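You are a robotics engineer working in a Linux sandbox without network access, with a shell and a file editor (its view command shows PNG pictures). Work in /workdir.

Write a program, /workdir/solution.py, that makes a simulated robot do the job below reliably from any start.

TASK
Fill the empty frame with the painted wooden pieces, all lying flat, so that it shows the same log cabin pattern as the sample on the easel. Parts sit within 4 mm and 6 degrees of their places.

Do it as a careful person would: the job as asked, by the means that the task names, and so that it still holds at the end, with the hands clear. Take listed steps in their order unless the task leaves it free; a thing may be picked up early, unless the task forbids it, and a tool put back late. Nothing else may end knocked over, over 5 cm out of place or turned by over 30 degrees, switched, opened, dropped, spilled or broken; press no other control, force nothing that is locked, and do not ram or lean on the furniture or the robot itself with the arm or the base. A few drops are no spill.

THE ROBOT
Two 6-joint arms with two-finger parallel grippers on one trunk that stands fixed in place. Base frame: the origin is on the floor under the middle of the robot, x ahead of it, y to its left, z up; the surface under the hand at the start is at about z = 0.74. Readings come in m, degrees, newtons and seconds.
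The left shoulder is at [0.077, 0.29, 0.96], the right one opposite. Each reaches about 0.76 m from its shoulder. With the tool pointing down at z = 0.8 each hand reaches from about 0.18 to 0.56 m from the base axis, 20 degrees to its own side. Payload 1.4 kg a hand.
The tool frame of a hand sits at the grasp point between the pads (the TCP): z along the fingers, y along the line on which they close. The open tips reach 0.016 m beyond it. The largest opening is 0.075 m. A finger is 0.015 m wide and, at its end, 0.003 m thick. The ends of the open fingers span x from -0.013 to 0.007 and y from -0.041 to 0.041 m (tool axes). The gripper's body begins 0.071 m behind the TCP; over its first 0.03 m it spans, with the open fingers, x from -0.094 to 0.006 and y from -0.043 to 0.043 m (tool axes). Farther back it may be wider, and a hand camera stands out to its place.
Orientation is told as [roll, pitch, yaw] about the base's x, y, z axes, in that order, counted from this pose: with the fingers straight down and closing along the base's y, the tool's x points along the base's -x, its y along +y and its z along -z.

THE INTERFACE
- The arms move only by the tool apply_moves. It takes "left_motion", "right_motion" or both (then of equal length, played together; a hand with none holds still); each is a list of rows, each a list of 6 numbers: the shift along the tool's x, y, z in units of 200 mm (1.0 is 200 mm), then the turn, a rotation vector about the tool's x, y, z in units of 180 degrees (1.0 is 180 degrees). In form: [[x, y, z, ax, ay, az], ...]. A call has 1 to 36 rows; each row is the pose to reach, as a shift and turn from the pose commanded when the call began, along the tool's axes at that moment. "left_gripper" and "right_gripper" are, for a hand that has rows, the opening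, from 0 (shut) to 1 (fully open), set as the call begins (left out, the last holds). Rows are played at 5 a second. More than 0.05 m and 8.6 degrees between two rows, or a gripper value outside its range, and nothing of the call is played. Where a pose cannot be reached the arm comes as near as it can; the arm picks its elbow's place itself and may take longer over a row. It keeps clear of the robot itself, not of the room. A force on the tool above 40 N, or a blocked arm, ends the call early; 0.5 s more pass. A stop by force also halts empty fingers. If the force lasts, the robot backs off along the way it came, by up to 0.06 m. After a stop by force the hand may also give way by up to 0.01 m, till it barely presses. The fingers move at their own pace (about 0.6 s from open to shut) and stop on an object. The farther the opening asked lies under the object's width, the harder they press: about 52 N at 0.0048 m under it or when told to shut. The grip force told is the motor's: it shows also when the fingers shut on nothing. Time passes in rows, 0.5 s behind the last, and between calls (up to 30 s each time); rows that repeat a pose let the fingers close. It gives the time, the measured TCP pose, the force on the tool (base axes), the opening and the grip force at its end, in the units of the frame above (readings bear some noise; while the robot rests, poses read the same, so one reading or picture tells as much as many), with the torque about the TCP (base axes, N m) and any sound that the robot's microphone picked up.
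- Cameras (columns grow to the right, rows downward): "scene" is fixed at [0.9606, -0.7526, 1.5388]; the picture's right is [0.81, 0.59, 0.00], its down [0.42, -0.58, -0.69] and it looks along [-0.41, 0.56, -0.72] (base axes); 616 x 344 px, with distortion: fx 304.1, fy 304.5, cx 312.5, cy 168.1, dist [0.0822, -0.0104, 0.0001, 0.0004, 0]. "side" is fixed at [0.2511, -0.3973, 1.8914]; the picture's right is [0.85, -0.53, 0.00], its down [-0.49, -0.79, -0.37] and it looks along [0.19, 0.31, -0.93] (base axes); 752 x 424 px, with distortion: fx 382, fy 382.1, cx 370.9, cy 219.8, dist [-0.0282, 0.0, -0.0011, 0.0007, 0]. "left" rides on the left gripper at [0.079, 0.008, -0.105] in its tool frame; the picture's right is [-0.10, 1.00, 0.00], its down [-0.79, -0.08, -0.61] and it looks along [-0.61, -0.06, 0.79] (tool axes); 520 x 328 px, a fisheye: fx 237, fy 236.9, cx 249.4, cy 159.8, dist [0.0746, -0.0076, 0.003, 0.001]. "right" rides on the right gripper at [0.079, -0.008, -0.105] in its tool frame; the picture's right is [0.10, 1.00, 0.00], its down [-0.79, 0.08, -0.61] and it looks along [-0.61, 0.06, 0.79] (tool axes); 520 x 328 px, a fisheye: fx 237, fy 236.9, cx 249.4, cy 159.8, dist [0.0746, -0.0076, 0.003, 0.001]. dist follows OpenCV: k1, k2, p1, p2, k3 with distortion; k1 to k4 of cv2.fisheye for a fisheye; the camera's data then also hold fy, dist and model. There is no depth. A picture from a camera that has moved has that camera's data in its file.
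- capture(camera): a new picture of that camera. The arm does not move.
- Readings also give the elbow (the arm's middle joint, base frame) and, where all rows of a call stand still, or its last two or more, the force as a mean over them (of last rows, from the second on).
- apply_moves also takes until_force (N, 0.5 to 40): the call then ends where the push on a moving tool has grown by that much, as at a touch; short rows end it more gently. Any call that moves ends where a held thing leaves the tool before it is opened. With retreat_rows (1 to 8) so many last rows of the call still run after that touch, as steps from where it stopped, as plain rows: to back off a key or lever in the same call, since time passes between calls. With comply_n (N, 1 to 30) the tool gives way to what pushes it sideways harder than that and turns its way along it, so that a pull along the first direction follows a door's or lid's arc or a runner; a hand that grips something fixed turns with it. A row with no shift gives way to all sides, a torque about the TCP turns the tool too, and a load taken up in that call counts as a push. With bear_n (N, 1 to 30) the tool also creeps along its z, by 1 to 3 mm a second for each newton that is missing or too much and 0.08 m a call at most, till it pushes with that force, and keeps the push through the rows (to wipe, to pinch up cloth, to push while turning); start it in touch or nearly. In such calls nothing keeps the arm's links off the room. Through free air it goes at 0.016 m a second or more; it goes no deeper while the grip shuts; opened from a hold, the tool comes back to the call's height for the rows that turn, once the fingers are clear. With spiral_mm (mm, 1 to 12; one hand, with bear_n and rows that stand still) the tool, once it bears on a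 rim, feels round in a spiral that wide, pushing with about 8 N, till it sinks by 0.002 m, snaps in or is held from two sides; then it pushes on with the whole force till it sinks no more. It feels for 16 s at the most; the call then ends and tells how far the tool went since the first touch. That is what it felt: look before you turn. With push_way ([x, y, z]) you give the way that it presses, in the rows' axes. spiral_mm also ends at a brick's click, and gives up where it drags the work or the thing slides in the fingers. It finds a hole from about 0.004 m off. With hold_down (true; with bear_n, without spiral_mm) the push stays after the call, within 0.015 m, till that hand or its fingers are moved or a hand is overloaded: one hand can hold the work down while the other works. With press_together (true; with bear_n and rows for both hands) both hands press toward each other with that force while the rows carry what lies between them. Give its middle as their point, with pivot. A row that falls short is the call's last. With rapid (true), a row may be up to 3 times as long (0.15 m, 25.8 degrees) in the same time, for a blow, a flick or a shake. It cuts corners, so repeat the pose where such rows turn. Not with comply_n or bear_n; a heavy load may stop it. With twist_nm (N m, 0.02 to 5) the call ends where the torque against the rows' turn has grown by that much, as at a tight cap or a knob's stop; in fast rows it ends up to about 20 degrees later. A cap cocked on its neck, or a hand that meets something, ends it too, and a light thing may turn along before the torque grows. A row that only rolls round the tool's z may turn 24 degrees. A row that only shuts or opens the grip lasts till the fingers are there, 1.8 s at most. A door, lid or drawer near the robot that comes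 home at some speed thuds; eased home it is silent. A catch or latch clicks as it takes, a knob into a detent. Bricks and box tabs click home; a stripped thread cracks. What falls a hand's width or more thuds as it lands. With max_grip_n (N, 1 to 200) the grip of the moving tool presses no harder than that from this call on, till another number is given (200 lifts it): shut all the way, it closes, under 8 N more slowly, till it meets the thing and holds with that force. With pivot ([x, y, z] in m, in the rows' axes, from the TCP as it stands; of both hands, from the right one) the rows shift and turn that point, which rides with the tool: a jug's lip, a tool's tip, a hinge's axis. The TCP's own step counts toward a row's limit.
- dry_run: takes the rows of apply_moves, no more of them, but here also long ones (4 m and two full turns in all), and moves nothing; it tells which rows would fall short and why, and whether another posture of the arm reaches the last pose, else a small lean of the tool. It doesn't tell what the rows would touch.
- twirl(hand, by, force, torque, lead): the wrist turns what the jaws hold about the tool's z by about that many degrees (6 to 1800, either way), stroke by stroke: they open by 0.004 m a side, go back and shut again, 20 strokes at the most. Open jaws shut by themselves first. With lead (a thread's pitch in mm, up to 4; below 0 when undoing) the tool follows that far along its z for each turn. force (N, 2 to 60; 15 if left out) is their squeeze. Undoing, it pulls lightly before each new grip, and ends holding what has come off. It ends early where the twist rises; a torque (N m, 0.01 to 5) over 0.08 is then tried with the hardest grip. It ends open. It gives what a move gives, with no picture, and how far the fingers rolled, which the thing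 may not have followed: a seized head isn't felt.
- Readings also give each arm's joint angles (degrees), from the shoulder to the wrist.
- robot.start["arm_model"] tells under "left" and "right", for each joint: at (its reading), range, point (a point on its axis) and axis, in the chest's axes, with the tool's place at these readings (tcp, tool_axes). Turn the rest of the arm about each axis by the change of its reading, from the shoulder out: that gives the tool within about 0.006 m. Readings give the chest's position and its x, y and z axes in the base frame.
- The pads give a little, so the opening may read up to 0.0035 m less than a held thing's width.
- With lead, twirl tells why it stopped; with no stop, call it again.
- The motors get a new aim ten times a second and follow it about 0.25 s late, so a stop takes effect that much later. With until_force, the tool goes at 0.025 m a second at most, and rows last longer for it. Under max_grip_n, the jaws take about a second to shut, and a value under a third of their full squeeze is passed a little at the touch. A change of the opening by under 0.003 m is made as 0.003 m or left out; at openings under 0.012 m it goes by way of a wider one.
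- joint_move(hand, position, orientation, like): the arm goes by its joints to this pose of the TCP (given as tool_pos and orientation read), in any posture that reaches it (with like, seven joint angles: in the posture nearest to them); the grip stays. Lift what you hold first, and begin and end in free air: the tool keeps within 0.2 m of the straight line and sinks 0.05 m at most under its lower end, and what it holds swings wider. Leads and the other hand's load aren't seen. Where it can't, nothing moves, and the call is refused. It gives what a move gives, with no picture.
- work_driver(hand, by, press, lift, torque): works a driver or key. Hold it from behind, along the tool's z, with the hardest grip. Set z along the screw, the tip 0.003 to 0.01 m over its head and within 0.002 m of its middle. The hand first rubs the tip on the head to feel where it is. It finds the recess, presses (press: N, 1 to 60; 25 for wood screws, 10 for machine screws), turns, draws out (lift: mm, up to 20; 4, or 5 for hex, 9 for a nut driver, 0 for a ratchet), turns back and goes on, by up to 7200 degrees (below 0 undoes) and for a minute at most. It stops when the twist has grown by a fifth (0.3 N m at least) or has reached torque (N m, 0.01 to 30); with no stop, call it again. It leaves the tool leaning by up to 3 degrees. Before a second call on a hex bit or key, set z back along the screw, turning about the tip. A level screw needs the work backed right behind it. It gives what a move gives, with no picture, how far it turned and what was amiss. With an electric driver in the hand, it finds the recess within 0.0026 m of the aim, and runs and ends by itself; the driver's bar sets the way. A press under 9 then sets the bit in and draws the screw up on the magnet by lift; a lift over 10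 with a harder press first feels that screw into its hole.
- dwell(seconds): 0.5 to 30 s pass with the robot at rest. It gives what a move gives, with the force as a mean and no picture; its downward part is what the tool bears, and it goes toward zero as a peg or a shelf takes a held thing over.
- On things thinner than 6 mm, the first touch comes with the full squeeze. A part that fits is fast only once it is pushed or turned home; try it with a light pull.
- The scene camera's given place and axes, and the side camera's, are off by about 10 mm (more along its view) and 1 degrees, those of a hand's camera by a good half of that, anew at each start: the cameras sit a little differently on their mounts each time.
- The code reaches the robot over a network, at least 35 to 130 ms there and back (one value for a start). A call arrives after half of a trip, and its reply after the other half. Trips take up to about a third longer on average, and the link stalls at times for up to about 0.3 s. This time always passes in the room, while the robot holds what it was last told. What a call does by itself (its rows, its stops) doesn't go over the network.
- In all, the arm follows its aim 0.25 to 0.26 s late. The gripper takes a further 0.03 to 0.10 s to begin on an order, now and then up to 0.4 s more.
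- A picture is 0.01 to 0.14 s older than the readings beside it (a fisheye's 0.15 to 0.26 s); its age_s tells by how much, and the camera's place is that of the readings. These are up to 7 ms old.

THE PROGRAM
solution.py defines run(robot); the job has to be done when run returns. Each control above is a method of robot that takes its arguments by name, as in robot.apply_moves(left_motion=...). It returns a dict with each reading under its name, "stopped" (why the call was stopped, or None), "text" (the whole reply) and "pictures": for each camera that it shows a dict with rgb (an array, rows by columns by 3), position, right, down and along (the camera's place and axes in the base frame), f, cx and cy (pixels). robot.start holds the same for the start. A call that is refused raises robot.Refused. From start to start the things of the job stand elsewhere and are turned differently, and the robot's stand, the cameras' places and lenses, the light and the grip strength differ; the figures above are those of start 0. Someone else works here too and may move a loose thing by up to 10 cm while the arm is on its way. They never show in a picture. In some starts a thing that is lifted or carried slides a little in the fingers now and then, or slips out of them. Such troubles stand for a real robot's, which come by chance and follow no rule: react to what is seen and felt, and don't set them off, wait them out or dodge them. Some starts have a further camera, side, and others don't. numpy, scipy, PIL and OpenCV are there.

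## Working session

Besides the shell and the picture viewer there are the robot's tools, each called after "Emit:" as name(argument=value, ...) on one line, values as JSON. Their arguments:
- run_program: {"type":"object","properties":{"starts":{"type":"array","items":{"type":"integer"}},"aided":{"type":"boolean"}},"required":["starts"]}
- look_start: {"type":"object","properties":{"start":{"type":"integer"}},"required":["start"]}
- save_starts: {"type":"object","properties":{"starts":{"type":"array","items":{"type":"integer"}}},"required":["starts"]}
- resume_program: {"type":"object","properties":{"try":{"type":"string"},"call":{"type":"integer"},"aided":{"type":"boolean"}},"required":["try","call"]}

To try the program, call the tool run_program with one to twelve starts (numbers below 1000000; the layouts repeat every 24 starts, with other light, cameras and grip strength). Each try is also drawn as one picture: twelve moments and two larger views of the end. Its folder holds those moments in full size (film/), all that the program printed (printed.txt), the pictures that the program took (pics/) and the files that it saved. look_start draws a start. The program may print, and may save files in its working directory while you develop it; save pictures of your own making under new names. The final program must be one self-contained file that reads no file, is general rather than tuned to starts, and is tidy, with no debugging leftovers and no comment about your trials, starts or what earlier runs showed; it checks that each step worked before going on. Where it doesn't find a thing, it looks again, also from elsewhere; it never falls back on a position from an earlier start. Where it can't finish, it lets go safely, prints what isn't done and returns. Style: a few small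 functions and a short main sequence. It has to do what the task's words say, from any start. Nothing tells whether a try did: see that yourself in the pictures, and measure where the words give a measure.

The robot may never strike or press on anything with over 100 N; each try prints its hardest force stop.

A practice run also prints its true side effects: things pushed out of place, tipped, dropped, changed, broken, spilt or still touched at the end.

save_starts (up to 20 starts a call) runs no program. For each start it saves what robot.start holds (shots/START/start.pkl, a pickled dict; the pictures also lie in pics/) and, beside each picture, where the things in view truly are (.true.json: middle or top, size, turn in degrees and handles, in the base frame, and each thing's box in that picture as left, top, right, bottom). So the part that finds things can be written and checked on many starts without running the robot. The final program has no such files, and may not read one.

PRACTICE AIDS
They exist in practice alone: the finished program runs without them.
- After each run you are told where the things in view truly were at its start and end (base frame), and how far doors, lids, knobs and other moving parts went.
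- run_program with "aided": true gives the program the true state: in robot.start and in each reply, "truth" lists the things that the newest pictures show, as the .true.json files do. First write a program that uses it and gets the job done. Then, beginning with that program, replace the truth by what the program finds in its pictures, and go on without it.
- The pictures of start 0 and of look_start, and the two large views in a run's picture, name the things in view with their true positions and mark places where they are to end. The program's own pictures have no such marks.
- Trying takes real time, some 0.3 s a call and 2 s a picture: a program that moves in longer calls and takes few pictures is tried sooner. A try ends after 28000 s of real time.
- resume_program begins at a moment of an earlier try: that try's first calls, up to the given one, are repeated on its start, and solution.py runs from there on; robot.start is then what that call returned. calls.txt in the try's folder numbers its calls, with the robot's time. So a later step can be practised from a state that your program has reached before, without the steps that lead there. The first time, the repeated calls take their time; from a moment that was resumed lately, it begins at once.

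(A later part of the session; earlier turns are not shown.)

```bash
cd /workdir && cat src/a_base.py src/b_things.py src/g_plan.py
```

```text
"""Lay the painted pieces into the frame as a log cabin pattern.

The hand cameras calibrate the arms and keep track of the frame and the pieces.
The frame is filled from its far left corner: each piece is held by its upper
half, slid against its neighbours, let go, checked and corrected if need be.
"""
import time

import cv2
import numpy as np
from scipy.optimize import linear_sum_assignment
from scipy.spatial.transform import Rotation

MM, DEG = 0.001, np.pi / 180
X, Y, Z = np.eye(3)

# ---------------------------------------------------------------- geometry

DOWN = np.diag([-1.0, 1.0, -1.0])
UPPER_ARM, FOREARM, ELBOW_BEND, WRIST, SHOULDER = 0.264, 0.2522, 0.24016, 0.0744, 0.02
WRIST_TO_TCP = np.array([0.044, 0.0, 0.1659])
JOINT_LOW = np.array([-100, -80, 32, -84, -84, -114]) * DEG
JOINT_HIGH = np.array([100, 114, 150, 84, 84, 114]) * DEG


def rot(axis, angle):
    """Rotation matrices about one coordinate axis."""
    angle = np.asarray(angle, float)
    i, j = (axis + 1) % 3, (axis + 2) % 3
    R = np.zeros(angle.shape + (3, 3))
    R[..., axis, axis] = 1
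    R[..., i, i] = R[..., j, j] = np.cos(angle)
    R[..., j, i] = np.sin(angle)
    R[..., i, j] = -R[..., j, i]
    return R


def euler(angles):
    return rot(2, angles[..., 2]) @ rot(1, angles[..., 1]) @ rot(0, angles[..., 0])


def angles_of(R):
    return Rotation.from_matrix(R).as_euler("xyz")


def apply(R, v):
    return np.einsum("...ij,...j->...i", R, v)


def unapply(R, v):
    return np.einsum("...ji,...j->...i", R, v)


def chain(*poses):
    """Compose poses, each a pair of axes and position told in the axes of the one before."""
    R, p = poses[0]
    for turn, shift in poses[1:]:
        R, p = R @ turn, p + apply(R, shift)
    return R, p


def invert(pose):
    return np.swapaxes(pose[0], -1, -2), -unapply(*pose)


def shifted(pose, shift):
    return pose[0], pose[1] + shift


def norm(v):
    return np.sqrt((v * v).sum(-1))


def box_distance(points, half):
    """Distance of points from a box about the origin; negative inside it."""
    gaps = abs(points) - half
    return norm(np.maximum(gaps, 0)) + np.minimum(gaps.max(-1), 0)


def carried(poses, points):
    """Points given in the axes of a pose, for each of the poses."""
    return poses[1][..., None, :] + points @ np.swapaxes(poses[0], -1, -2)


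def pick_of(poses, index):
    return poses[0][index], poses[1][index]


def wrap(angle, period=2 * np.pi):
    return (angle + period / 2) % period - period / 2


def grid(*axes):
    """All combinations of the given values, one to a row."""
    return np.stack(np.meshgrid(*axes, indexing="ij"), -1).reshape(-1, len(axes)).astype(float)


def forward(q):
    """Tool pose of an ideal arm, seen from its base."""
    upper = q[..., 1]
    fore = upper + q[..., 2] - ELBOW_BEND
    pitch = upper + q[..., 2] + q[..., 3]
    out = SHOULDER + UPPER_ARM * np.sin(upper) + FOREARM * np.sin(fore) + WRIST * np.sin(pitch)
    up = UPPER_ARM * np.cos(upper) + FOREARM * np.cos(fore) + WRIST * np.cos(pitch)
    R = rot(2, q[..., 0]) @ rot(1, pitch) @ rot(0, q[..., 4]) @ rot(2, q[..., 5])
    wrist = np.stack([out * np.cos(q[..., 0]), out * np.sin(q[..., 0]), up], -1)
    return R, wrist + R @ WRIST_TO_TCP


def inverse(R, p, straightest=1.0):
    """Joint angles of an ideal arm; out of reach, its elbow is as straight as allowed."""
    wrist = p - R @ WRIST_TO_TCP
    swing = np.arctan2(wrist[..., 1], wrist[..., 0])
    M = rot(2, -swing) @ R
    pitch = np.arctan2(M[..., 0, 2], M[..., 2, 2]) % (2 * np.pi)
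    out = norm(wrist[..., :2]) - SHOULDER - WRIST * np.sin(pitch)
    up = wrist[..., 2] - WRIST * np.cos(pitch)
    cosine = (out**2 + up**2 - UPPER_ARM**2 - FOREARM**2) / (2 * UPPER_ARM * FOREARM)
    bend = np.arccos(np.clip(cosine, -1, straightest))
    upper = np.arctan2(out, up) - np.arctan2(FOREARM * np.sin(bend), UPPER_ARM + FOREARM * np.cos(bend))
    elbow = bend + ELBOW_BEND
    lean = -np.arcsin(np.clip(M[..., 1, 2], -1, 1))
    roll = np.arctan2(M[..., 1, 0], M[..., 1, 1])
    return np.stack([swing, upper, elbow, pitch - upper - elbow, lean, roll], -1)


# ---------------------------------------------------------------- the things

TABLE = 0.74
STRIP = 18 * MM
FRAME_OUT, FRAME_IN, FRAME_HEIGHT, FRAME_FLOOR = 103 * MM, 91 * MM, 14 * MM, 6 * MM
FLOOR = FRAME_FLOOR - FRAME_HEIGHT / 2
COLOURS = ["red", "white", "green", "yellow", "blue", "pink", "purple", "cream", "teal"]
RED, WHITE, CREAM, DARK, OTHER, HIDDEN = 0, 1, 7, 9, 10, 11
ORDER = [16, 13, 12, 9, 8, 5, 4, 1, 0, 2, 3, 6, 7, 10, 11, 14, 15]
SIGNS = grid(*[[-1, 1]] * 3)


def face_edges(half, offset=0.0):
    """Samples along the edges of a box: point, along, outward, face normal, (share, room, depth)."""
    rows = []
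    for face, side, along in [(0, 1, 2), (0, 2, 1), (1, 0, 2), (1, 2, 0), (2, 0, 1), (2, 1, 0)]:
        count = max(3, round(half[along] / (4.5 * MM)))
        for up, out in grid([-1, 1], [-1, 1]):
            normal, outward, tangent = up * np.eye(3)[face], out * np.eye(3)[side], np.eye(3)[along]
            for step in (2 * np.arange(count) + 1) / count - 1:
                point = offset + (normal + outward + step * tangent) * half
                rows.append([point, tangent, outward, normal, [count**-0.5, min(half[side], 6 * MM), 2 * half[face]]])
    return np.array(rows)


class Body:
    """A rigid thing whose pose is tracked in the room, in the frame or in a hand."""

    def __init__(self, colour, size, slot=None):
        self.colour, self.half, self.slot = colour, np.array(size) / 2, slot
        self.paint = WHITE if colour == CREAM else colour
        self.parent, self.known, self.seen, self.play = None, False, False, None
        self.fit, self.shown, self.proof, self.nudges = 0.0, 0.0, 0.0, 0
        self.flips = rot(2, np.arange(0, 360, 90 if size[0] == size[1] else 180) * DEG)
        self.boxes = [(np.zeros(3), self.half)]
        self.edges = face_edges(self.half)

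    def __str__(self):
        return f"{COLOURS[self.colour]} piece of {2 * self.half[0] / MM:.0f} mm"


def make_frame():
    frame = Body(DARK, [2 * FRAME_OUT, 2 * FRAME_OUT, FRAME_HEIGHT])
    middle, thick = (FRAME_OUT + FRAME_IN) / 2, (FRAME_OUT - FRAME_IN) / 2
    frame.boxes = [(side * middle * axis, frame.half - (FRAME_OUT - thick) * axis)
                   for axis in (X, Y) for side in (-1, 1)]
    inner = face_edges(np.array([FRAME_IN, FRAME_IN, FRAME_HEIGHT / 2]))
    inner = inner[inner[:, 3, 2] > 0]
    inner[:, 2] *= -1
    inner[:, 4, 2] -= FRAME_FLOOR
    frame.edges = np.concatenate([frame.edges, inner])
    return frame


def make_pieces():
    """The log cabin: strips wind clockwise round the square; x is the sample's top, y its left."""
    pieces = [Body(RED, [2 * STRIP, 2 * STRIP, STRIP], (np.zeros(2), 0))]
    low, high = np.full(2, -STRIP), np.full(2, STRIP)
    for n in range(16):
        across, side = [(0, 1), (1, -1), (0, -1), (1, 1)][n % 4]
        centre, rim = (low + high) / 2, high if side > 0 else low
        centre[across] = rim[across] + side * STRIP / 2
        pieces.append(Body(1 + n // 2, [(high - low)[1 - across], STRIP, STRIP], (centre, 1 - across)))
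        rim[across] += side * STRIP
    return pieces


def slot_half(piece):
    return piece.half[[piece.slot[1], 1 - piece.slot[1]]]


def outline(piece):
    """Points along the piece's two lower edges."""
    return grid(np.linspace(-1, 1, 13), [-1, 1], [-1]) * piece.half


# Sections of a finger from its tip up: z, x of its back and front, y of its inner and outer face.
FINGER = np.array([[16, -5, 4, 0, 3], [8, -13, 7, 0, 4], [-11, -31, 7, 0, 7], [-52, -68, 7, 2, 22], [-66, -75, 7, 3, 24]]) * MM
PALM = np.array([-43, 0, -103]) * MM, np.array([52, 45, 33]) * MM
CAMERA_BOX = np.array([88, 0, -122]) * MM, np.array([12, 22, 13]) * MM
STAND = np.array([0.03, 0, 0.82]), np.array([0.14, 0.43, 0.04])


def finger_sections(opening):
    """Corners of both fingers in tool axes, by finger, section and corner."""
    return np.array([[[[x, side * (opening / 2 + y), z] for x in (back, front) for y in (inner, outer)]
                      for z, back, front, inner, outer in FINGER] for side in (-1, 1)])


def wireframe(corners, steps):
    """Points on all lines between the given corners."""
    share = np.linspace(0, 1, steps)[:, None, None]
    first, second = np.triu_indices(len(corners), 1)
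    return (corners[first] * share + corners[second] * (1 - share)).reshape(-1, 3)


def finger_points(opening):
    return np.concatenate([np.linspace(finger[n], finger[n + 1], steps, endpoint=False).reshape(-1, 3)
                           for finger in finger_sections(opening) for n, steps in enumerate((3, 6, 5))])


def body_points():
    lattice = grid(*[np.linspace(-1, 1, 4)] * 3)
    return np.concatenate([centre + lattice[abs(lattice).max(1) == 1] * half for centre, half in (PALM, CAMERA_BOX)])


# ---------------------------------------------------------------- planning

SLACK = FRAME_IN - 5 * STRIP
DEPTH, STANDOFF = 9 * MM, 5 * MM
SHORTS = np.arange(0, 140, 10) * MM


def room(world, poses, opening, without=(), held=None):
    """How far the hand, and what it holds, stays from the table and the things at each pose."""
    points = np.r_[body_points(), finger_points(opening)]
    if held is not None:
        points = np.r_[points, carried(world.local(held), outline(held)) @ DOWN]
    spots, margins = carried(poses, points), 4 * MM * (np.arange(len(points)) < len(body_points()))
    above = (spots[..., 2] - margins).min(-1) - TABLE
    return np.minimum(world.clearance(spots, margins, world.boxes([*without, held])), above)


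def room_above(world, pose, opening, without=()):
    """The least room on the way down to a pose."""
    return room(world, shifted(pose, np.array([[0], [0.025], [0.05], [0.08]]) * Z), opening, without).min()


def spread(world, pose):
    """The widest opening that the fingers have room for at a pose."""
    return next((opening for opening in (WIDEST, 0.05) if room(world, pose, opening) > 8 * MM), 0.028)


def strain(arm, poses):
    """Cost of working at these poses: it grows near the joints' limits and past failures, and is infinite beyond the limits."""
    q = arm.joints(*poses)
    leeway = np.minimum(arm.leeway(q), arm.leeway(arm.joints(*shifted(poses, 0.015 * Z))))
    cost = np.maximum(1 - leeway / (20 * DEG), 0) ** 2 + 2.5 * arm.stretch(q) ** 2
    cost = cost + sum(2 * np.exp(-(norm(q - failure) / (15 * DEG)) ** 2) for failure in arm.failures)
    return np.where(leeway > 0, cost, np.inf)


def lowest(R, opening):
    """Height of the fingertips' lowest corner over the TCP."""
    return (R[..., 2, :] @ finger_sections(0.0)[:, 0].reshape(-1, 3).T).min(-1) - abs(R[..., 2, 1]) * opening / 2


def grip_cost(piece, grip):
    """A grip should be upright and central, with the piece's end in the camera's sight."""
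    R, p = grip
    tips, back = p + 0.012 * R[..., 2], -R[..., 0] * [1, 1, 0]
    unseen = (tips * back).sum(-1) / norm(back) + piece.half[0] > 0.074
    return (norm(tips[..., :2]) / 0.08) ** 2 + (R[..., 2, 0] / np.sin(27 * DEG)) ** 2 + 0.5 * unseen


def grasps(piece, deep=False):
    """Ways to pinch a piece, by its upper half or deep and leaning: the tool's poses in its axes, the openings and the costs."""
    length, width = piece.half[:2]
    if deep:
        choices = np.linspace(-1, 1, 7) * (length - 7 * MM), np.arange(-20, 51, 10) * DEG, np.array([-22, -12, 0, 12, 22]) * DEG
    else:
        choices = np.arange(9 * MM - length, length - 8 * MM, 9 * MM), np.arange(-20, 31, 10) * DEG, [0]
    along, tilt, roll = grid(*choices).T
    R, opening = rot(0, roll) @ rot(1, -tilt) @ DOWN, (2 * width + 10 * MM) / np.cos(roll)
    tips = 3 * MM - STRIP / 2 if deep else STRIP / 2 - DEPTH
    p = np.c_[along - 0.012 * R[:, 0, 2], -0.016 * R[:, 1, 2], tips - lowest(R, opening)]
    cost = grip_cost(piece, (R, p)) + abs(roll) / (5 * DEG)
    return (R, p), opening, np.where(opening * abs(np.sin(roll)) < 11.5 * MM, cost, np.inf)


def slot_pose(piece):
    """A piece's place in the frame's axes, packed tight into the far left corner."""
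    return rot(2, piece.slot[1] * np.pi / 2), np.r_[piece.slot[0] + SLACK, FLOOR + STRIP / 2]


def placings(world, arm, piece, grips):
    """For each grip the cost of the best way to lay the piece, its flip and how far short of its place."""
    R, p = slot_pose(piece)
    shorts = SHORTS[(SHORTS == 0) | (p[0] - slot_half(piece)[0] - SHORTS > 0.02 - FRAME_IN)]
    flip, short = grid(range(len(piece.flips)), shorts).T
    spots = R @ piece.flips[flip.astype(int)], p + 0.014 * Z - short[:, None] * X
    poses = chain(world.pose(world.frame), spots, (grips[0][:, None], grips[1][:, None]))
    cost = strain(arm, poses) + 3 * (short > 0) + short / 0.03
    fine = np.isfinite(cost)
    cost[fine] += np.where(world.clearance(carried(pick_of(poses, fine), body_points()), boxes=world.easel) < 6 * MM, np.inf, 0)
    best = cost.argmin(1)
    return cost.min(1), piece.flips[flip[best].astype(int)], short[best]


def laying_costs(world, piece):
    """For each arm and grasp the cost of laying the piece; infinite where it is much worse than need be."""
    grips, _, cost = grasps(piece)
    costs = np.array([cost + placings(world, arm, piece, grips)[0] for arm in world.arms])
    return np.where(costs < costs.min() + 1.8, costs, np.inf)


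def plan_pick(world, piece):
    """The best arm, grip and opening: straight for the frame if possible, else for a first move."""
    pose, onward = world.pose(piece), laying_costs(world, piece)
    for deep in (False, True):
        grips, opening, cost = grasps(piece, deep)
        options = []
        for arm, laying in zip(world.arms, onward):
            for flip in piece.flips:
                turned = chain((flip, np.zeros(3)), grips)
                total = strain(arm, chain(pose, turned)) + (cost if deep else np.minimum(laying, cost / 4 + onward.min() + 2))
                options += [(total[n], arm, pick_of(turned, n), opening[n]) for n in np.flatnonzero(np.isfinite(total))]
        least, best = np.inf, None
        for total, arm, grip, width in sorted(options, key=lambda option: option[0]):
            if total < least:
                gap = room_above(world, chain(pose, grip), width, [piece])
                total += max(0.006 - gap, 0) / 0.003
                if gap > 1 * MM and total < least:
                    least, best = total, (arm, grip, width)
        if best:
            return best
    return None


def plan_rest(world, arm, piece, grip):
    """A free spot to put the piece down on, from where it can be taken to the frame."""
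    x, y, yaw = grid(np.arange(0.24, 0.62, 0.03), np.arange(-0.6, 0.61, 0.03), np.arange(0, 360, 30) * DEG).T
    spots = rot(2, yaw), np.c_[x, y, np.full(len(x), TABLE + STRIP / 2)]
    cost = strain(arm, chain(spots, grip)) + norm(spots[1][:, :2] - [0.36, 0])
    cost[table_margin(world, spots[1]) < piece.half[0] + 0.03] = np.inf
    spots, cost = pick_of(spots, np.isfinite(cost)), cost[np.isfinite(cost)]
    axis = spots[1][:, None] + np.linspace(-1, 1, 9)[:, None] * piece.half[0] * spots[0][:, None, :, 0]
    gap = world.clearance(axis, piece.half[1], world.boxes([piece]))
    cost += np.where(gap > 0.012, np.maximum(0.035 - gap, 0) / 0.01, np.inf)
    spots, cost = pick_of(spots, np.isfinite(cost)), cost[np.isfinite(cost)]
    grips, onward = grasps(piece)[0], np.full(len(cost), 20.0)
    for other, laying in zip(world.arms, laying_costs(world, piece)):
        for n in np.argsort(laying)[:8]:
            for flip in piece.flips:
                onward = np.minimum(onward, laying[n] + strain(other, chain(spots, (flip, np.zeros(3)), pick_of(grips, n))))
    for n in np.argsort(cost + onward)[:50]:
        if room_above(world, shifted(chain(pick_of(spots, n), grip), 8 * MM * Z), 0.045, [piece]) > 4 * MM:
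            return pick_of(spots, n)
    return None


def leaning(arm, spot, lean, yaw):
    """Tool axes that are turned by the yaw, then leant to reach out toward the spot."""
    bearing = np.arctan2(*(spot - arm.base)[1::-1])
    return rot(2, bearing) @ rot(1, -lean) @ rot(2, yaw - bearing) @ DOWN


def plan_push(world, piece, spot, way, distance):
    """An arm, a pose of its shut fingers (in the piece's axes) just short of a spot on the piece's side, and their stroke."""
    points, bottom = finger_points(0.0), world.pose(piece)[1][2] - STRIP / 2
    lean, turn, height = grid(np.array([0, 12, 24, 34, 44, 52, 60]) * DEG, np.arange(0, 360, 45) * DEG, np.array([5, 6.5, 9, 13.5]) * MM).T
    options = []
    for arm in world.arms:
        R = leaning(arm, spot, lean, np.arctan2(way[1], way[0]) + turn)
        fingers = points @ R.transpose(0, 2, 1)
        rise = height - lowest(R, 0.0)
        ahead = np.where(fingers[..., 2] + rise[:, None] < STRIP + 1 * MM, fingers @ way, -1)
        front = ahead > ahead.max(1, keepdims=True) - 1 * MM
        slope = (ahead.max(1) - (finger_sections(0.0)[:, 0].reshape(-1, 3) @ (way @ R).T).max(0)) / (STRIP - height)
        p = spot - (fingers * front[..., None]).sum(1) / front.sum(1, keepdims=True)
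        p[:, 2] = bottom + rise
        start, end = (R, p - STANDOFF * way), (R, p + distance * way)
        # A finger that slopes over the piece would pin it down, and a high push would roll one that is not flat.
        cost = 4 * slope**2 + height / (0.02 if piece.play is LYING else 0.003) + 0.6 * abs(np.sin(2 * turn))
        cost += strain(arm, start) + strain(arm, end) + lean / (40 * DEG)
        for n in np.flatnonzero(np.isfinite(cost)):
            gap = min(room_above(world, pick_of(start, n), 0.0), room_above(world, pick_of(end, n), 0.0, [piece]))
            if gap > 1.5 * MM:
                options.append((cost[n] + max(0.004 - gap, 0) / 0.002, arm, pick_of(start, n)))
    if not options:
        return None
    _, arm, start = min(options, key=lambda option: option[0])
    return arm, chain(invert(world.pose(piece)), start), (STANDOFF + distance) * way


def shoves(piece):
    """Pushes on a piece's sides, in its axes: spot, way, distance and the pose that friction lets the piece end in."""
    length, width = piece.half[:2]
    sides = [(along * (length - 7 * MM) * X + side * width * Y, -side * Y) for along, side in grid(np.linspace(-1, 1, 5), [-1, 1])]
    sides += [(side * length * X, -side * X) for side in (-1, 1)]
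    spot, way = np.array([(spot, rot(2, skew) @ way) for spot, way in sides for skew in (-0.4, 0, 0.4)]).transpose(1, 0, 2)
    turn, stages = np.zeros(len(spot)), []
    for distance in np.arange(1, 7) * 0.01:
        lever = apply(rot(2, turn), spot)
        turn = turn + 0.01 * np.cross(lever, way)[:, 2] / (norm(lever) ** 2 + (0.8 * length) ** 2)
        stages.append((spot, way, np.full(len(spot), distance), turn))
    spot, way, distance, turn = (np.concatenate(column) for column in zip(*stages[1::2]))
    return spot, way, distance, (rot(2, turn), spot + distance[:, None] * way - apply(rot(2, turn), spot))


def plan_shove(world, piece):
    """A push that brings a piece that cannot be pinched nearer, or into the open, and its outcome."""
    pose, (spot, way, distance, outcome) = world.pose(piece), shoves(piece)
    ends, (grips, _, grip_costs) = chain(pose, outcome), grasps(piece, deep=True)
    pinch = [(strain(arm, chain(pick_of(ends, np.s_[:, None]), (flip, np.zeros(3)), grips)) + grip_costs).min(1)
             for arm in world.arms for flip in piece.flips]
    away = np.min([norm((ends[1] - arm.base)[:, :2]) for arm in world.arms], axis=0)
    rims = carried(ends, outline(piece) + 4 * MM * Z)
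    fixed = world.boxes([other for other in world.pieces if other.parent is None or other is piece])
    cost = np.minimum(np.min(pinch, axis=0), 10) / 2 + np.maximum(away - 0.5, 0) / 0.015 + 10 * (outcome[0][:, 0, 0] < 0.8)
    cost += np.maximum(0.015 - world.clearance(rims, boxes=world.boxes([piece])), 0) / 0.004
    cost += 20 * (world.clearance(rims, boxes=fixed) < 0) + 20 * (table_margin(world, rims).min(1) < 0.01)
    for n in np.argsort(cost)[:60]:
        plan = plan_push(world, piece, carried(pose, spot)[n], pose[0] @ way[n], distance[n])
        if plan:
            return *plan, pick_of(outcome, n)
    return None


def gaps_of(world, piece):
    """How far each end of a piece is from its place, and the piece's axes, both in the frame's axes."""
    (R, p), (turn, place) = chain(invert(world.pose(world.frame)), world.pose(piece)), slot_pose(piece)
    R = max((R @ flip for flip in piece.flips), key=lambda R: R[:, 0] @ turn[:, 0])
    return place - p + np.outer([-1, 1], (turn - R)[:, 0]) * piece.half[0], R


def plan_nudge(world, piece, extra):
    """A push that brings a piece in the frame toward its place, or down from what it rests on, and its outcome."""
    gaps, R = gaps_of(world, piece)
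    along, across = piece.slot[1], 1 - piece.slot[1]
    downhill = R[:2, 2] * slot_half(piece)
    needs = np.maximum(gaps[:, :2], 0) if piece.play is LYING else gaps[:, :2] + downhill * (abs(downhill) > 1.5 * MM)
    lengthwise, sign = needs[:, along].mean(), np.sign(max(needs[:, across], key=abs))
    sideways = np.maximum(sign * needs[:, across], 0)
    if sideways.max() > min(abs(lengthwise), 3 * MM + 0.1 * abs(lengthwise)):
        share = 0.6 * np.clip(np.diff(sideways)[0] / (0.25 * sideways.sum() + 2 * MM), -1, 1)
        axis, need = across, np.interp(share, [-1, 1], sideways)
        offset = share * piece.half[0] * R[:, 0] - sign * R[:, 1:] @ (piece.half[1:] * np.sign(R[across, 1:]))
    else:
        axis, need, sign = along, abs(lengthwise), 1 if lengthwise >= 0 else -1
        offset = -sign * piece.half[0] * R[:, 0]
    turn, pose = world.pose(world.frame)[0], world.pose(piece)
    way, distance = sign * turn[:, axis], min(need + extra, 0.04)
    plan = plan_push(world, piece, pose[1] + turn @ offset, way, distance)
    return plan and (*plan, (np.eye(3), min(need, distance) * way @ pose[0]))


def plan_view(world, spot, distance):
    """An arm and a pose from which its camera looks steeply at a spot, and otherwise than the last time."""
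    yaw, tilt, extra = grid(np.arange(0, 360, 20) * DEG, np.arange(-45, 31, 15) * DEG, [0, 0.06, 0.14]).T
    R = rot(2, yaw) @ rot(1, -tilt) @ DOWN
    sight, last = R @ [-0.4, 0, 0.917], (spot - world.eye) / norm(spot - world.eye)
    options = []
    for arm in world.arms:
        poses = R, spot - (distance + extra)[:, None] * sight - R @ arm.given_mount[1]
        cost = strain(arm, poses) + 4 * (1 + sight[:, 2]) + extra / 0.1 + 4 * np.maximum(0.55 - norm(sight - last), 0)
        cost += 0.3 * abs(arm.joints(*poses) - arm.q).max(1) + 5 * (room(world, poses, WIDEST) < 0.02)
        options.append((cost.min(), arm, pick_of(poses, cost.argmin())))
    cost, *best = min(options, key=lambda option: option[0])
    return best if np.isfinite(cost) else None
```

```bash
cd /workdir && cat src/e_world.py src/d_arm.py; cat dv.py
```

```text
# ---------------------------------------------------------------- tracking

# How far a body may be from its estimate: x, y, z, roll, pitch and yaw.
LYING = np.array([4 * MM, 4 * MM, 0.1 * MM, 0.1 * DEG, 0.1 * DEG, 4 * DEG])
LOOSE = np.array([3 * MM, 3 * MM, 4 * MM, 8 * DEG, 4 * DEG, 3 * DEG])
HELD = np.array([3 * MM, 0.3 * MM, 1.5 * MM, 0.5 * DEG, 2 * DEG, 0.3 * DEG])
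SWELL = 0.1
SLIDES = np.array([-4, 4, -8, 8, -12, 12]) * MM


def best_of(score, mean, spread, rng, count=120, rounds=4):
    """Maximise a score by drawing ever closer round the best guesses."""
    for _ in range(rounds):
        guesses = mean + spread * rng.normal(size=(count, len(mean)))
        guesses[0] = mean
        scores = score(guesses)
        best = guesses[np.argsort(-scores, kind="stable")[:8]]
        mean, spread = best[0], 0.3 * spread + 0.7 * best.std(0)
    return mean, scores.max()


class World:
    """Kalman filter over the arms' errors and the poses of the frame and the pieces."""

    def __init__(self, robot):
        self.robot, self.rng = robot, np.random.default_rng(0)
        self.frame, self.pieces = make_frame(), make_pieces()
        self.bodies, self.in_order = [self.frame] + self.pieces, [self.pieces[number] for number in ORDER]
        self.state = np.zeros(48 + 6 * len(self.bodies))
        self.cov = np.diag(np.r_[ARM_DOUBT, ARM_DOUBT, np.tile(LYING, len(self.bodies))] ** 2)
        self.arms = [Arm(robot, side, self.state[n:n + 24]) for side, n in (("right", 0), ("left", 24))]
        for n, arm in enumerate(self.arms):
            arm.index = 24 * n + np.arange(24)
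        for n, body in enumerate(self.bodies):
            body.number, body.index = n, 48 + 6 * n + np.arange(6)
        self.edges = np.concatenate([body.edges for body in self.bodies])
        self.owner = np.concatenate([[body.number] * len(body.edges) for body in self.bodies])
        self.easel, self.sample, self.table, self.eye, self.focus = [], None, None, Z, None

    def origin(self, parent, state=None):
        """The axes that a body's pose is told in."""
        state = self.state if state is None else state
        if parent is None:
            return np.eye(3), np.zeros(3)
        if parent is self.frame:
            return self.pose(parent, state)
        R, p = parent.tool(error=state[..., parent.index])
        return R @ DOWN, p

    def local(self, body, state=None):
        state = self.state if state is None else state
        return euler(state[..., body.index[3:]]), state[..., body.index[:3]]

    def pose(self, body, state=None):
        return chain(self.origin(body.parent, state), self.local(body, state))

    def put(self, body, pose, doubt, parent=None):
        """Start tracking a body afresh from this pose."""
        R, p = chain(invert(self.origin(parent)), pose)
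        body.parent, body.known, body.play = parent, True, doubt
        self.state[body.index] = np.r_[p, angles_of(R)]
        self.cov[body.index] = self.cov[:, body.index] = 0
        self.stir(body, doubt)

    def stir(self, body, doubt):
        self.cov[body.index, body.index] += doubt**2

    def lose(self, piece):
        """Forget where a piece is, but for a hint where to look."""
        self.put(piece, self.pose(piece), LOOSE)
        piece.known = False

    def flatten(self, piece):
        """Take a piece that is nearly flat on the table, or on the frame's floor, to be quite flat."""
        off = self.state[piece.index[2:5]] - [(FLOOR if piece.parent else TABLE) + STRIP / 2, 0, 0]
        if 0.6 * off[0] + abs(off[1:]) @ piece.half[1::-1] < 3.5 * MM:
            jacobian = np.eye(len(self.state))[piece.index[2:5]]
            self.cov = self.correct(self.state.copy(), self.cov, jacobian, -off, LYING[2:5] ** -2)
            piece.play = LYING
        return piece.play is LYING

    def seated(self):
        return [piece for piece in self.pieces if piece.parent is self.frame]

    def riders(self, body):
        """The pieces that go wherever this body goes."""
        return [piece for piece in self.pieces if piece.parent is body and piece is not self.focus]

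    def boxes(self, without=()):
        """Axes, centre and half size of every box that the known things consist of."""
        loose = [(R, p + R @ centre, half) for body in self.bodies if body.known and body not in without
                 for R, p in [self.pose(body)] for centre, half in body.boxes]
        return [(np.eye(3), *STAND)] + self.easel + loose

    def clearance(self, points, margins=0.0, boxes=None):
        """For each set of points, its least distance from the boxes."""
        least = np.full(points.shape[:-2], 1.0)
        middle = points.mean(-2)
        span = norm(points - middle[..., None, :]).max(-1)
        for R, centre, half in boxes:
            near = norm(middle - centre) < span + norm(half) + 0.04
            gaps = box_distance((points[near] - centre) @ R, half) - margins
            least[near] = np.minimum(least[near], gaps.min(-1))
        return least

    def covered(self, points, eye):
        """Which points lie behind something, seen from the eye."""
        R, centre, half = map(np.array, zip(*self.boxes()))
        start = unapply(R, eye - centre)
        way = np.einsum("bji,mj->mbi", R, points - eye) + 1e-12
        near, far = (-np.sign(way) * half - start) / way, (np.sign(way) * half - start) / way
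        return ((near.max(-1) < np.minimum(far.min(-1), 1 - 1 * MM / norm(way))) & (far.min(-1) > 0)).any(1)

    def match(self, view, body, poses, labels):
        """How well each pose explains the paint in the picture."""
        eye_R, eye = view.arm.camera(view.q)
        R, p = chain(self.origin(body.parent), (euler(poses[:, 3:]), poses[:, :3]))
        local_eye = unapply(R, eye - p)
        point, _, outward, normal, extra = body.edges[body.edges[:, 3, 2] > 0].transpose(1, 0, 2)
        side_shown = local_eye @ outward.T > (point * outward).sum(1)
        outside = point + 3 * MM * outward - 2 * body.half * normal * side_shown[..., None]
        inside, paint = point - 3 * MM * outward, np.full(len(point), body.paint)
        share = extra[:, 0] / extra[:, 0].sum()
        counts = share * ((point * outward).sum(1) > 0)
        if body is self.frame:
            for piece in self.riders(body):
                marks = chain(self.local(piece), (np.eye(3), (np.linspace(-0.8, 0.8, 6)[:, None] * X + Z) * piece.half))[1]
                inside, paint, share = np.r_[inside, marks], np.r_[paint, [piece.paint] * 6], np.r_[share, [0.02] * 6]
        within, beyond = (view.at(view.pixels((points - local_eye[:, None]) @ (R.transpose(0, 2, 1) @ eye_R)), labels)
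                          for points in (inside, outside))
        shown = (within != HIDDEN) @ share
        return 2 * (within == paint) @ share - shown - (beyond == body.paint) @ counts

    def labels_without(self, view, pieces):
        """The picture's labels with the sample and these pieces painted out."""
        labels = view.labels.copy()
        for R, p, half in self.easel[:1] + [(*self.pose(piece), piece.half) for piece in pieces]:
            view.hide(labels, p + SIGNS * half @ R.T)
        return labels

    def labels_for(self, view, body):
        """The picture's labels without what could be taken for this body, or hides it."""
        return self.labels_without(view, [piece for piece in self.pieces if piece is not body and piece.known
                                          and (piece.paint == body.paint or piece.parent is view.arm)])

    def guess(self, view, body, mean, spread):
        """The pose near this one that best explains the paint."""
        labels = self.labels_for(view, body)
        return best_of(lambda poses: self.match(view, body, poses, labels)
                       - 0.02 * norm((poses - mean) / spread), mean, spread, self.rng)

    def edge_pixels(self, view, states, rows, points):
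        eye_R, eye = view.arm.camera(view.q, states[:, view.arm.index])
        pixels = np.zeros((len(states), len(rows), 2))
        for number in np.unique(self.owner[rows]):
            R, p = self.pose(self.bodies[number], states)
            mine = self.owner[rows] == number
            pixels[:, mine] = view.pixels((points[mine] @ R.transpose(0, 2, 1) + (p - eye)[:, None]) @ eye_R)
        return pixels

    def edges_in_sight(self, view, bodies):
        """Edge samples of these bodies that the camera sees, and whether it sees the face beyond them, too."""
        rows, creased, eye = [np.zeros(0, int)], [np.zeros(0, bool)], view.arm.camera(view.q)[1]
        for body in bodies:
            R, p = self.pose(body)
            point, _, outward, normal, extra = body.edges.transpose(1, 0, 2)
            rim, inner, below = (p + (point - step) @ R.T for step in (0, outward * extra[:, 1:2], 0.6 * normal * extra[:, 2:]))
            good = (((eye - rim) * (normal @ R.T)).sum(1) > 0) & (view.at(view.project(rim)) != HIDDEN)
            good &= view.at(view.project(inner)) != HIDDEN
            good[good] = ~self.covered(inner[good], eye) & ~self.covered(rim[good], eye)
            rows.append(np.flatnonzero(self.owner == body.number)[good])
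            creased.append(~self.covered(below[good], eye))
        return np.concatenate(rows), np.concatenate(creased)

    def correct(self, prior, cov, jacobian, residual, weight):
        """One Gauss-Newton step of the filter; gives the covariance that results."""
        weighted = jacobian.T * weight
        cov = np.linalg.solve(np.eye(len(prior)) + cov @ (weighted @ jacobian), cov)
        self.state[:] = prior + cov @ (weighted @ (residual + jacobian @ (self.state - prior)))
        return (cov + cov.T) / 2

    def align(self, view, bodies, prior, cov, reaches):
        """Fit the state to the edges in the picture; gives its covariance and notes how well each body fits."""
        (rows, creased), result = self.edges_in_sight(view, bodies), cov
        point, tangent, outward, facing, extra = self.edges[rows].transpose(1, 0, 2)
        moves = np.zeros((37, len(prior)))
        moves[1 + np.arange(30), np.r_[view.arm.index, self.frame.index]] = 1e-6
        moves[31:, self.pieces[0].index[0]:] = 1e-6 * np.tile(np.eye(6), len(self.pieces))
        clear = agree = np.zeros(len(rows), bool)
        for reach in reaches if len(rows) else ():
            pixels = self.edge_pixels(view, self.state + moves, rows, point)
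            inner, below, ahead = (self.edge_pixels(view, self.state[None], rows, point - step)[0]
                                   for step in (outward * extra[:, 1:2], facing * extra[:, 2:], -1e-4 * tangent))
            normal = (ahead - pixels[0])[:, ::-1] * [1, -1]
            normal /= norm(normal)[:, None]
            room = ((pixels[0] - inner) * normal).sum(1)
            normal *= np.where(room < 0, -1, 1)[:, None]
            found, strength = view.find_edges(pixels[0], inner, normal, reach)
            slopes = ((pixels[1:] - pixels[0]) * normal).sum(2).T / 1e-6
            jacobian = np.zeros((len(rows), len(prior)))
            jacobian[np.arange(len(rows))[:, None], 48 + 6 * self.owner[rows, None] + np.arange(6)] = slopes[:, 30:]
            jacobian[:, np.r_[view.arm.index, self.frame.index]] = slopes[:, :30]
            offset, start = ((found - pixels[0]) * normal).sum(1) + SWELL, self.state.copy()
            # Where only a sliver of the next face shows, the edge found may be that face's far one.
            sliver = ((below - pixels[0]) * normal).sum(1) * creased
            offset -= sliver * ((0 < sliver) & (sliver < 7) & (offset > sliver / 2))
            clear, residual = abs(room) > 1.8, offset
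            for _ in range(2):
                weight = 3 * clear * extra[:, 0] * np.clip(strength / 20 - 0.1, 0, 1) / (1 + (residual / (0.3 * reach)) ** 2)
                result = self.correct(prior, cov, jacobian, residual, weight)
                residual = offset - jacobian @ (self.state - start)
            agree = np.clip(strength / 8 - 0.3, 0, 1) * (abs(residual) < 1)
        for body in bodies:
            share = extra[:, 0] * clear * np.isin(self.owner[rows], [part.number for part in [body] + self.riders(body)])
            body.shown, body.fit = share.sum(), share @ agree / (share.sum() + 1)
        return result

    def align_alone(self, view, bodies, reaches=(7, 5, 3, 2)):
        """Fit each of these bodies by itself, leaving all else as it is."""
        doubt = np.zeros(len(self.state))
        for body in bodies:
            doubt[body.index] = body.play**2
        self.align(view, bodies + [piece for body in bodies for piece in self.riders(body)], self.state.copy(), np.diag(doubt), reaches)

    def moved_along(self, body, shifts):
        """A body's pose, shifted along its length by each of these."""
        pose = self.state[body.index]
        return [pose + np.r_[euler(pose[3:]) @ X * shift, 0, 0, 0] for shift in shifts]

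    def try_poses(self, view, body, trials, margin):
        """Fit a body from each of these poses, and keep the best by edges and paint if it wins by the margin."""
        fits, poses = [(body.fit, body.shown)], [self.state[body.index]]
        for trial in trials:
            self.state[body.index] = trial
            self.align_alone(view, [body], (4, 3, 2))
            fits.append((body.fit, body.shown))
            poses.append(self.state[body.index])
        merits = np.array(fits)[:, 0] + 0.4 * self.match(view, body, np.array(poses), self.labels_for(view, body))
        merits[0] += margin
        (body.fit, body.shown), self.state[body.index] = fits[merits.argmax()], poses[merits.argmax()]

    def recover(self, view, body, mean):
        """Try a pose found by the paint, and poses that take one edge for its neighbour."""
        pose = self.state[body.index]
        guess, score = self.guess(view, body, mean, 2 * body.play)
        slides = self.moved_along(body, SLIDES) if body is self.focus else []
        self.try_poses(view, body, [guess] * int(score > 0.3) + slides, 0.08)
        if body is self.frame and body.shown > 18 and (len(self.riders(body)) < 2 or body.fit < 0.6):
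            steps = euler(pose[3:]) @ body.flips @ X * (FRAME_OUT - FRAME_IN)
            self.try_poses(view, body, pose + np.c_[steps, 0 * steps], max(0.08, 0.78 - body.fit))
        self.stir(body, abs(self.state[body.index] - pose))

    def twin_of(self, piece):
        """The other piece of this one's colour, as long as both lie loose."""
        loose = [other for other in self.pieces if other.colour == piece.colour and other.parent is None]
        return loose[loose[0] is piece] if len(loose) == 2 else None

    def length_merit(self, view, piece):
        """How well a piece's edges fit, less the paint that is missing at its ends or runs on past them."""
        pose, end = self.pose(piece), piece.half[0]
        eye, along = chain(invert(pose), view.arm.camera(view.q))[1], np.arange(-end - STRIP, end + STRIP, MM)
        labels = view.at(view.project(carried(pose, along[:, None] * X + STRIP / 2 * Z)), self.labels_for(view, piece))
        behind = along + (along - eye[0]) * STRIP / (eye[2] - STRIP / 2)
        missing = (abs(end - abs(along) - 10 * MM) < 8 * MM) & (labels != piece.paint) & (labels != HIDDEN)
        surplus = (np.minimum(abs(along), abs(behind)) > end + 2 * MM) & (labels == piece.paint)
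        return piece.fit - 0.025 * (missing.sum() + surplus.sum())

    def check_length(self, view, piece):
        """Weigh a loose piece against its twin; they swap places if that one keeps fitting better."""
        twin = self.twin_of(piece)
        if twin is None:
            return
        own, before = self.length_merit(view, piece), (self.state[twin.index], twin.known, twin.play)
        piece.known, twin.known, twin.play, twin.fit = False, True, piece.play, -1.0
        self.try_poses(view, twin, self.moved_along(piece, [-STRIP / 2, STRIP / 2]), 0)
        rival, instead = self.length_merit(view, twin), (self.pose(twin), twin.play)
        piece.known, self.state[twin.index], twin.known, twin.play = True, *before
        piece.proof = min(piece.proof + own - rival, 1.0)
        if piece.proof < -0.35:
            self.put(piece, self.pose(twin), LYING)
            piece.known, piece.seen, piece.proof, twin.proof = twin.known, False, 0.2, 0.2
            self.put(twin, *instead)

    def in_range(self, view, body):
        way = view.arm.camera(view.q)[1] - self.pose(body)[1]
        return body.known and norm(way) < 0.5 and way[2] > 0.35 * norm(way)

    def absorb(self, view, focus=None):
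        """Bring the filter up to date with one picture, taking special care over one piece."""
        arm, self.focus = view.arm, focus
        passing, keep = arm.index[6:12], np.exp(-abs(view.q - arm.q_seen) / (15 * DEG))
        self.state[passing] *= keep
        self.cov[passing] *= keep[:, None]
        self.cov[:, passing] *= keep
        self.cov[passing, passing] += (1 - keep**2) * ARM_DOUBT[6:12] ** 2
        arm.q_seen, prior, self.eye = view.q, self.state.copy(), arm.camera(view.q)[1]
        view.label()
        for body in self.bodies:
            body.shown = body.fit = 0.0
        for group in ([self.frame], self.pieces):
            group = [body for body in group if self.in_range(view, body)]
            self.align_alone(view, group)
            for body in group:
                if body.shown > 4 and body.fit < (0.85 if body is focus else 0.8 if body is self.frame else 0.65):
                    self.recover(view, body, prior[body.index])
        for body in self.bodies:
            body.seen = body.shown > 4 and body.fit > 0.45
            if not body.seen:
                self.state[body.index] = prior[body.index]
        seen = [body for body in self.bodies if body.seen]
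        alone, fits = self.state.copy(), [body.fit for body in seen]
        cov = self.align(view, seen, prior, self.cov, (3, 3, 2))
        moved = [body for body, fit in zip(seen, fits) if body.fit < 0.7 * fit and fit > 0.65]
        if moved:
            for body in moved:
                self.stir(body, abs(alone - prior)[body.index] + 0.3 * body.play)
            self.state[:] = alone
            cov = self.align(view, seen, prior, self.cov, (3, 3, 2))
        self.cov = cov


# ---------------------------------------------------------------- the arms

# What may be wrong with an arm's readings: lasting and passing joint offsets,
# shift and turn of its base, shift and turn of its camera.
ARM_DOUBT = np.r_[[3 * DEG] * 6, [0.1 * DEG] * 6, [8 * MM] * 3, [1 * DEG] * 3, [5 * MM] * 3, [0.7 * DEG] * 3]
WIDEST = 75 * MM


def camera_of(picture):
    axes = np.array([picture[key] for key in ("right", "down", "along")]).T
    return Rotation.from_matrix(axes).as_matrix(), np.array(picture["position"])


class Arm:
    """Moves one arm to true poses, allowing for its reading errors and joint friction."""

    def __init__(self, robot, side, error):
        self.robot, self.side, self.error = robot, side, error
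        self.mirror = 1 if side == "right" else -1
        self.base = np.array([0.06, -0.3 * self.mirror, 0.96])
        self.friction = np.array([0.3, 0.9, 0.52, 0.26, 0.46, 0.48]) * DEG
        self.sag = np.array([0.0, 0.1, 0.05, 0.0, 0.0, 0.0]) * DEG
        self.balance = np.ones(3, np.float32)
        self.read(robot.start)
        self.aim, self.q_seen, self.parked, self.failures = self.q, self.q, True, []
        (R, p), (axes, place) = forward(self.q), camera_of(robot.start["pictures"][side])
        self.given_mount = R.T @ axes, R.T @ (place - self.base - p)

    def joints_in(self, picture):
        """The joint readings at the moment of a picture."""
        axes, place = camera_of(picture)
        R = axes @ self.given_mount[0].T
        return inverse(R, place - R @ self.given_mount[1] - self.base)

    def read(self, reply):
        R = euler(np.array(reply[self.side + "_orientation"]) * DEG) @ DOWN
        self.q = inverse(R, reply[self.side + "_tool_pos"] - self.base)
        self.opening = reply[self.side + "_gripper_width"]

    def tool(self, q=None, error=None):
        """True pose of the tool at these joint readings."""
        q, error = self.q if q is None else q, self.error if error is None else error
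        R, p = forward(q + error[..., :6] + error[..., 6:12])
        base_turn = euler(error[..., 15:18])
        return base_turn @ R, self.base + error[..., 12:15] + apply(base_turn, p)

    def mount(self, error=None):
        error = self.error if error is None else error
        return euler(error[..., 21:24]) @ self.given_mount[0], self.given_mount[1] + error[..., 18:21]

    def camera(self, q, error=None):
        (R, p), (turn, shift) = self.tool(q, error), self.mount(error)
        return R @ turn, p + apply(R, shift)

    def joints(self, R, p):
        """Joint readings at which the tool truly has this pose."""
        base_turn = euler(self.error[15:18])
        q = inverse(base_turn.T @ R, (p - self.base - self.error[12:15]) @ base_turn, np.cos(17 * DEG))
        return q - self.error[:6] - self.error[6:12]

    def leeway(self, q):
        """How far these joint angles are from their limits, and from bringing the hand too near the stand."""
        palm = carried(shifted(forward(q), self.base - STAND[0]), PALM[0] + SIGNS * PALM[1])
        q = q + min(self.error[2] + self.error[8], 0) * np.eye(6)[2]
        return np.minimum(np.minimum(q - JOINT_LOW, JOINT_HIGH - q).min(-1), (box_distance(palm, STAND[1]).min(-1) - 0.02) / 0.1)

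    def stretch(self, q):
        """From 0 for a bent arm to 1 for one so straight that it sways."""
        return np.clip((52 * DEG - q[..., 2]) / (20 * DEG), 0, 1)

    def fail(self, pose):
        """Note a pose at which something went wrong, so that the next try is a different one."""
        self.failures.append(self.joints(*pose))

    def station(self, bearing, radius, height, tilt, lean, turn):
        """Joint angles for a pose given from the arm's base, mirrored for the left arm."""
        bearing, lean, turn = np.array([bearing, lean, turn]) * self.mirror * DEG
        R = rot(2, bearing) @ rot(1, -tilt * DEG) @ rot(0, lean) @ rot(2, turn) @ DOWN
        return inverse(R, rot(2, bearing) @ [radius, 0, height - self.base[2]])

    def order(self, control, **arguments):
        """Give the robot an order and take its readings; tells whether it was carried out to the end."""
        try:
            reply = control(**arguments)
        except self.robot.Refused as refusal:
            print("The", self.side, "arm refused a move:", refusal)
            return False
        self.read(reply)
        return not reply["stopped"]

    def jump(self, q):
        """Go by the joints through free air; this also fixes the commanded pose."""
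        R, p = forward(q)
        done = self.order(self.robot.joint_move, hand=self.side, position=(p + self.base).tolist(),
                          orientation=(angles_of(R @ DOWN) / DEG).tolist())
        self.aim = q if done else self.q

    def play(self, aims, opening=None):
        """Command these joint angles in turn; tells whether the arm got through."""
        path = [self.aim]
        for aim in aims:
            R, p = forward(np.linspace(path[-1], aim, 11))
            turns = Rotation.from_matrix(R[:-1].transpose(0, 2, 1) @ R[1:]).magnitude()
            steps = 10 * max(norm(np.diff(p, axis=0)).max() / 0.046, turns.max() / (7.8 * DEG))
            path.extend(np.linspace(path[-1], aim, int(steps) + 2)[1:])
        grip = {} if opening is None else {self.side + "_gripper": float(np.clip(opening / WIDEST, 0, 1))}
        for first in range(1, len(path), 36):
            part = np.array(path[first:first + 36])
            turn, shift = chain(invert(forward(self.aim)), forward(part))
            rows = np.c_[shift / 0.2, Rotation.from_matrix(turn).as_rotvec() / np.pi]
            done = self.order(self.robot.apply_moves, **{self.side + "_motion": rows.tolist()}, **grip)
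            self.aim = part[-1]
            if not done or abs(self.q - self.aim).max() > (6 + 5 * self.stretch(self.aim)) * DEG:
                self.jump(np.clip(self.joints(*shifted(self.tool(), 0.015 * Z)), JOINT_LOW, JOINT_HIGH))
                return False
        return True

    def glide(self, pose, opening=None, speed=0.08, free=False):
        """Move straight to a true pose, leading each joint by its friction, which is learnt from moves in free air."""
        R, p = self.tool()
        turn = Rotation.from_matrix(R.T @ pose[0]).as_rotvec()
        stretch = self.stretch(self.joints(*pose))
        count = 3 + int(5 * max(norm(pose[1] - p) / speed, norm(turn) / (20 * DEG)) + 8 * stretch)
        share = np.sin(np.linspace(0, np.pi / 2, count + 1))[:, None]
        q = self.joints(R @ Rotation.from_rotvec(share * turn).as_matrix(), p + share * (pose[1] - p))
        way = np.tanh(np.diff(q, axis=0) / np.diff(share, axis=0) / (0.1 * DEG))
        aims = q[1:] + self.friction * way - self.sag
        done = self.play([*aims] + [aims[-1]] * int(1 + 5 * stretch), opening)
        if done and free:
            miss = np.clip(self.q - q[-1], -0.4 * DEG, 0.4 * DEG) * (abs(q[-1] - q[0]) > 0.5 * DEG)
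            self.friction -= 0.08 * miss * way[-1]
            self.sag += 0.08 * miss
        return done

    def reach(self, pose, opening=None):
        """Glide to a pose, again if it is missed by much; tells whether the tool got there."""
        for attempt, within in enumerate(np.array([2.8, 3.3, 5]) * MM):
            if not self.glide(pose, opening, free=attempt == 0):
                break
            if norm(pose[1] - self.tool()[1]) < within:
                return True
        return False

    def rise(self, height, opening=None):
        return self.glide(shifted(self.tool(), height * Z), opening)

    def grip(self, opening):
        self.play([self.q - self.sag] * 3, opening)


from off import *
def world_of(run,snap):
    M=pickle.load(open(f'runs/{run}/dbg/map.pkl','rb')); rb=Rb(); rb.start=load(0)[0]; w=World(rb)
    w.sample=M['sample']; w.easel=easel_boxes(w.sample); w.table=M['table'].astype(np.float32)
    for a,g in zip(w.arms,M['mounts']): a.given_mount=g
    restore(w,snap if snap is not None else M['snap']); return w,M
def restore(w,s):
    w.state[:]=s['state']; w.cov=s['cov'].astype(float)
    for b,(par,k,play) in zip(w.bodies,s['b']): b.parent={None:None,'frame':w.frame,'right':w.arms[0],'left':w.arms[1]}[par]; b.known=k; b.play=play
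    for a,x in zip(w.arms,s['arms']): a.q,a.q_seen,a.opening,a.balance,a.friction,a.sag,a.aim=x
def mkview(w,side,q,opening,png,lens):
    v=View.__new__(View); v.arm=w.arms[side=='left']; v.q=q; v.opening=opening; v.rgb=cv2.imdecode(png,1); v.size=np.array(v.rgb.shape[1::-1]); v.focal,v.centre,v.lens=lens; v.label(); return v
def get(run,n,when='after'):
    d=pickle.load(open(f'runs/{run}/dbg/{n:03d}.pkl','rb')); w,M=world_of(run,d[when]); v=mkview(w,d['side'],d['q'],d['opening'],d['png'],d['lens'])
    for b,s,f in zip(w.bodies,d['seen'],d['fit']): b.seen=s; b.fit=f
    return w,v
def show(run,ns,cols=3,sc=1.25,when='after',raw=False,crop=None):
    ims=[]
    for n in ns:
        w,v=get(run,n,when)
        if raw:
            for b in w.bodies: b.known=False
        im=overlay(w,v,sc)
        if crop: im=im[int(crop[1]*sc):int(crop[3]*sc),int(crop[0]*sc):int(crop[2]*sc)].copy()
        cv2.putText(im,str(n),(4,18),0,.6,(255,255,0),2); ims.append(im)
    tile(ims,cols)
if __name__=='__main__':
    ns=list(map(int,sys.argv[2:])); show(sys.argv[1],ns,3 if len(ns)>4 else 2,1.0 if len(ns)>4 else 1.4)
```

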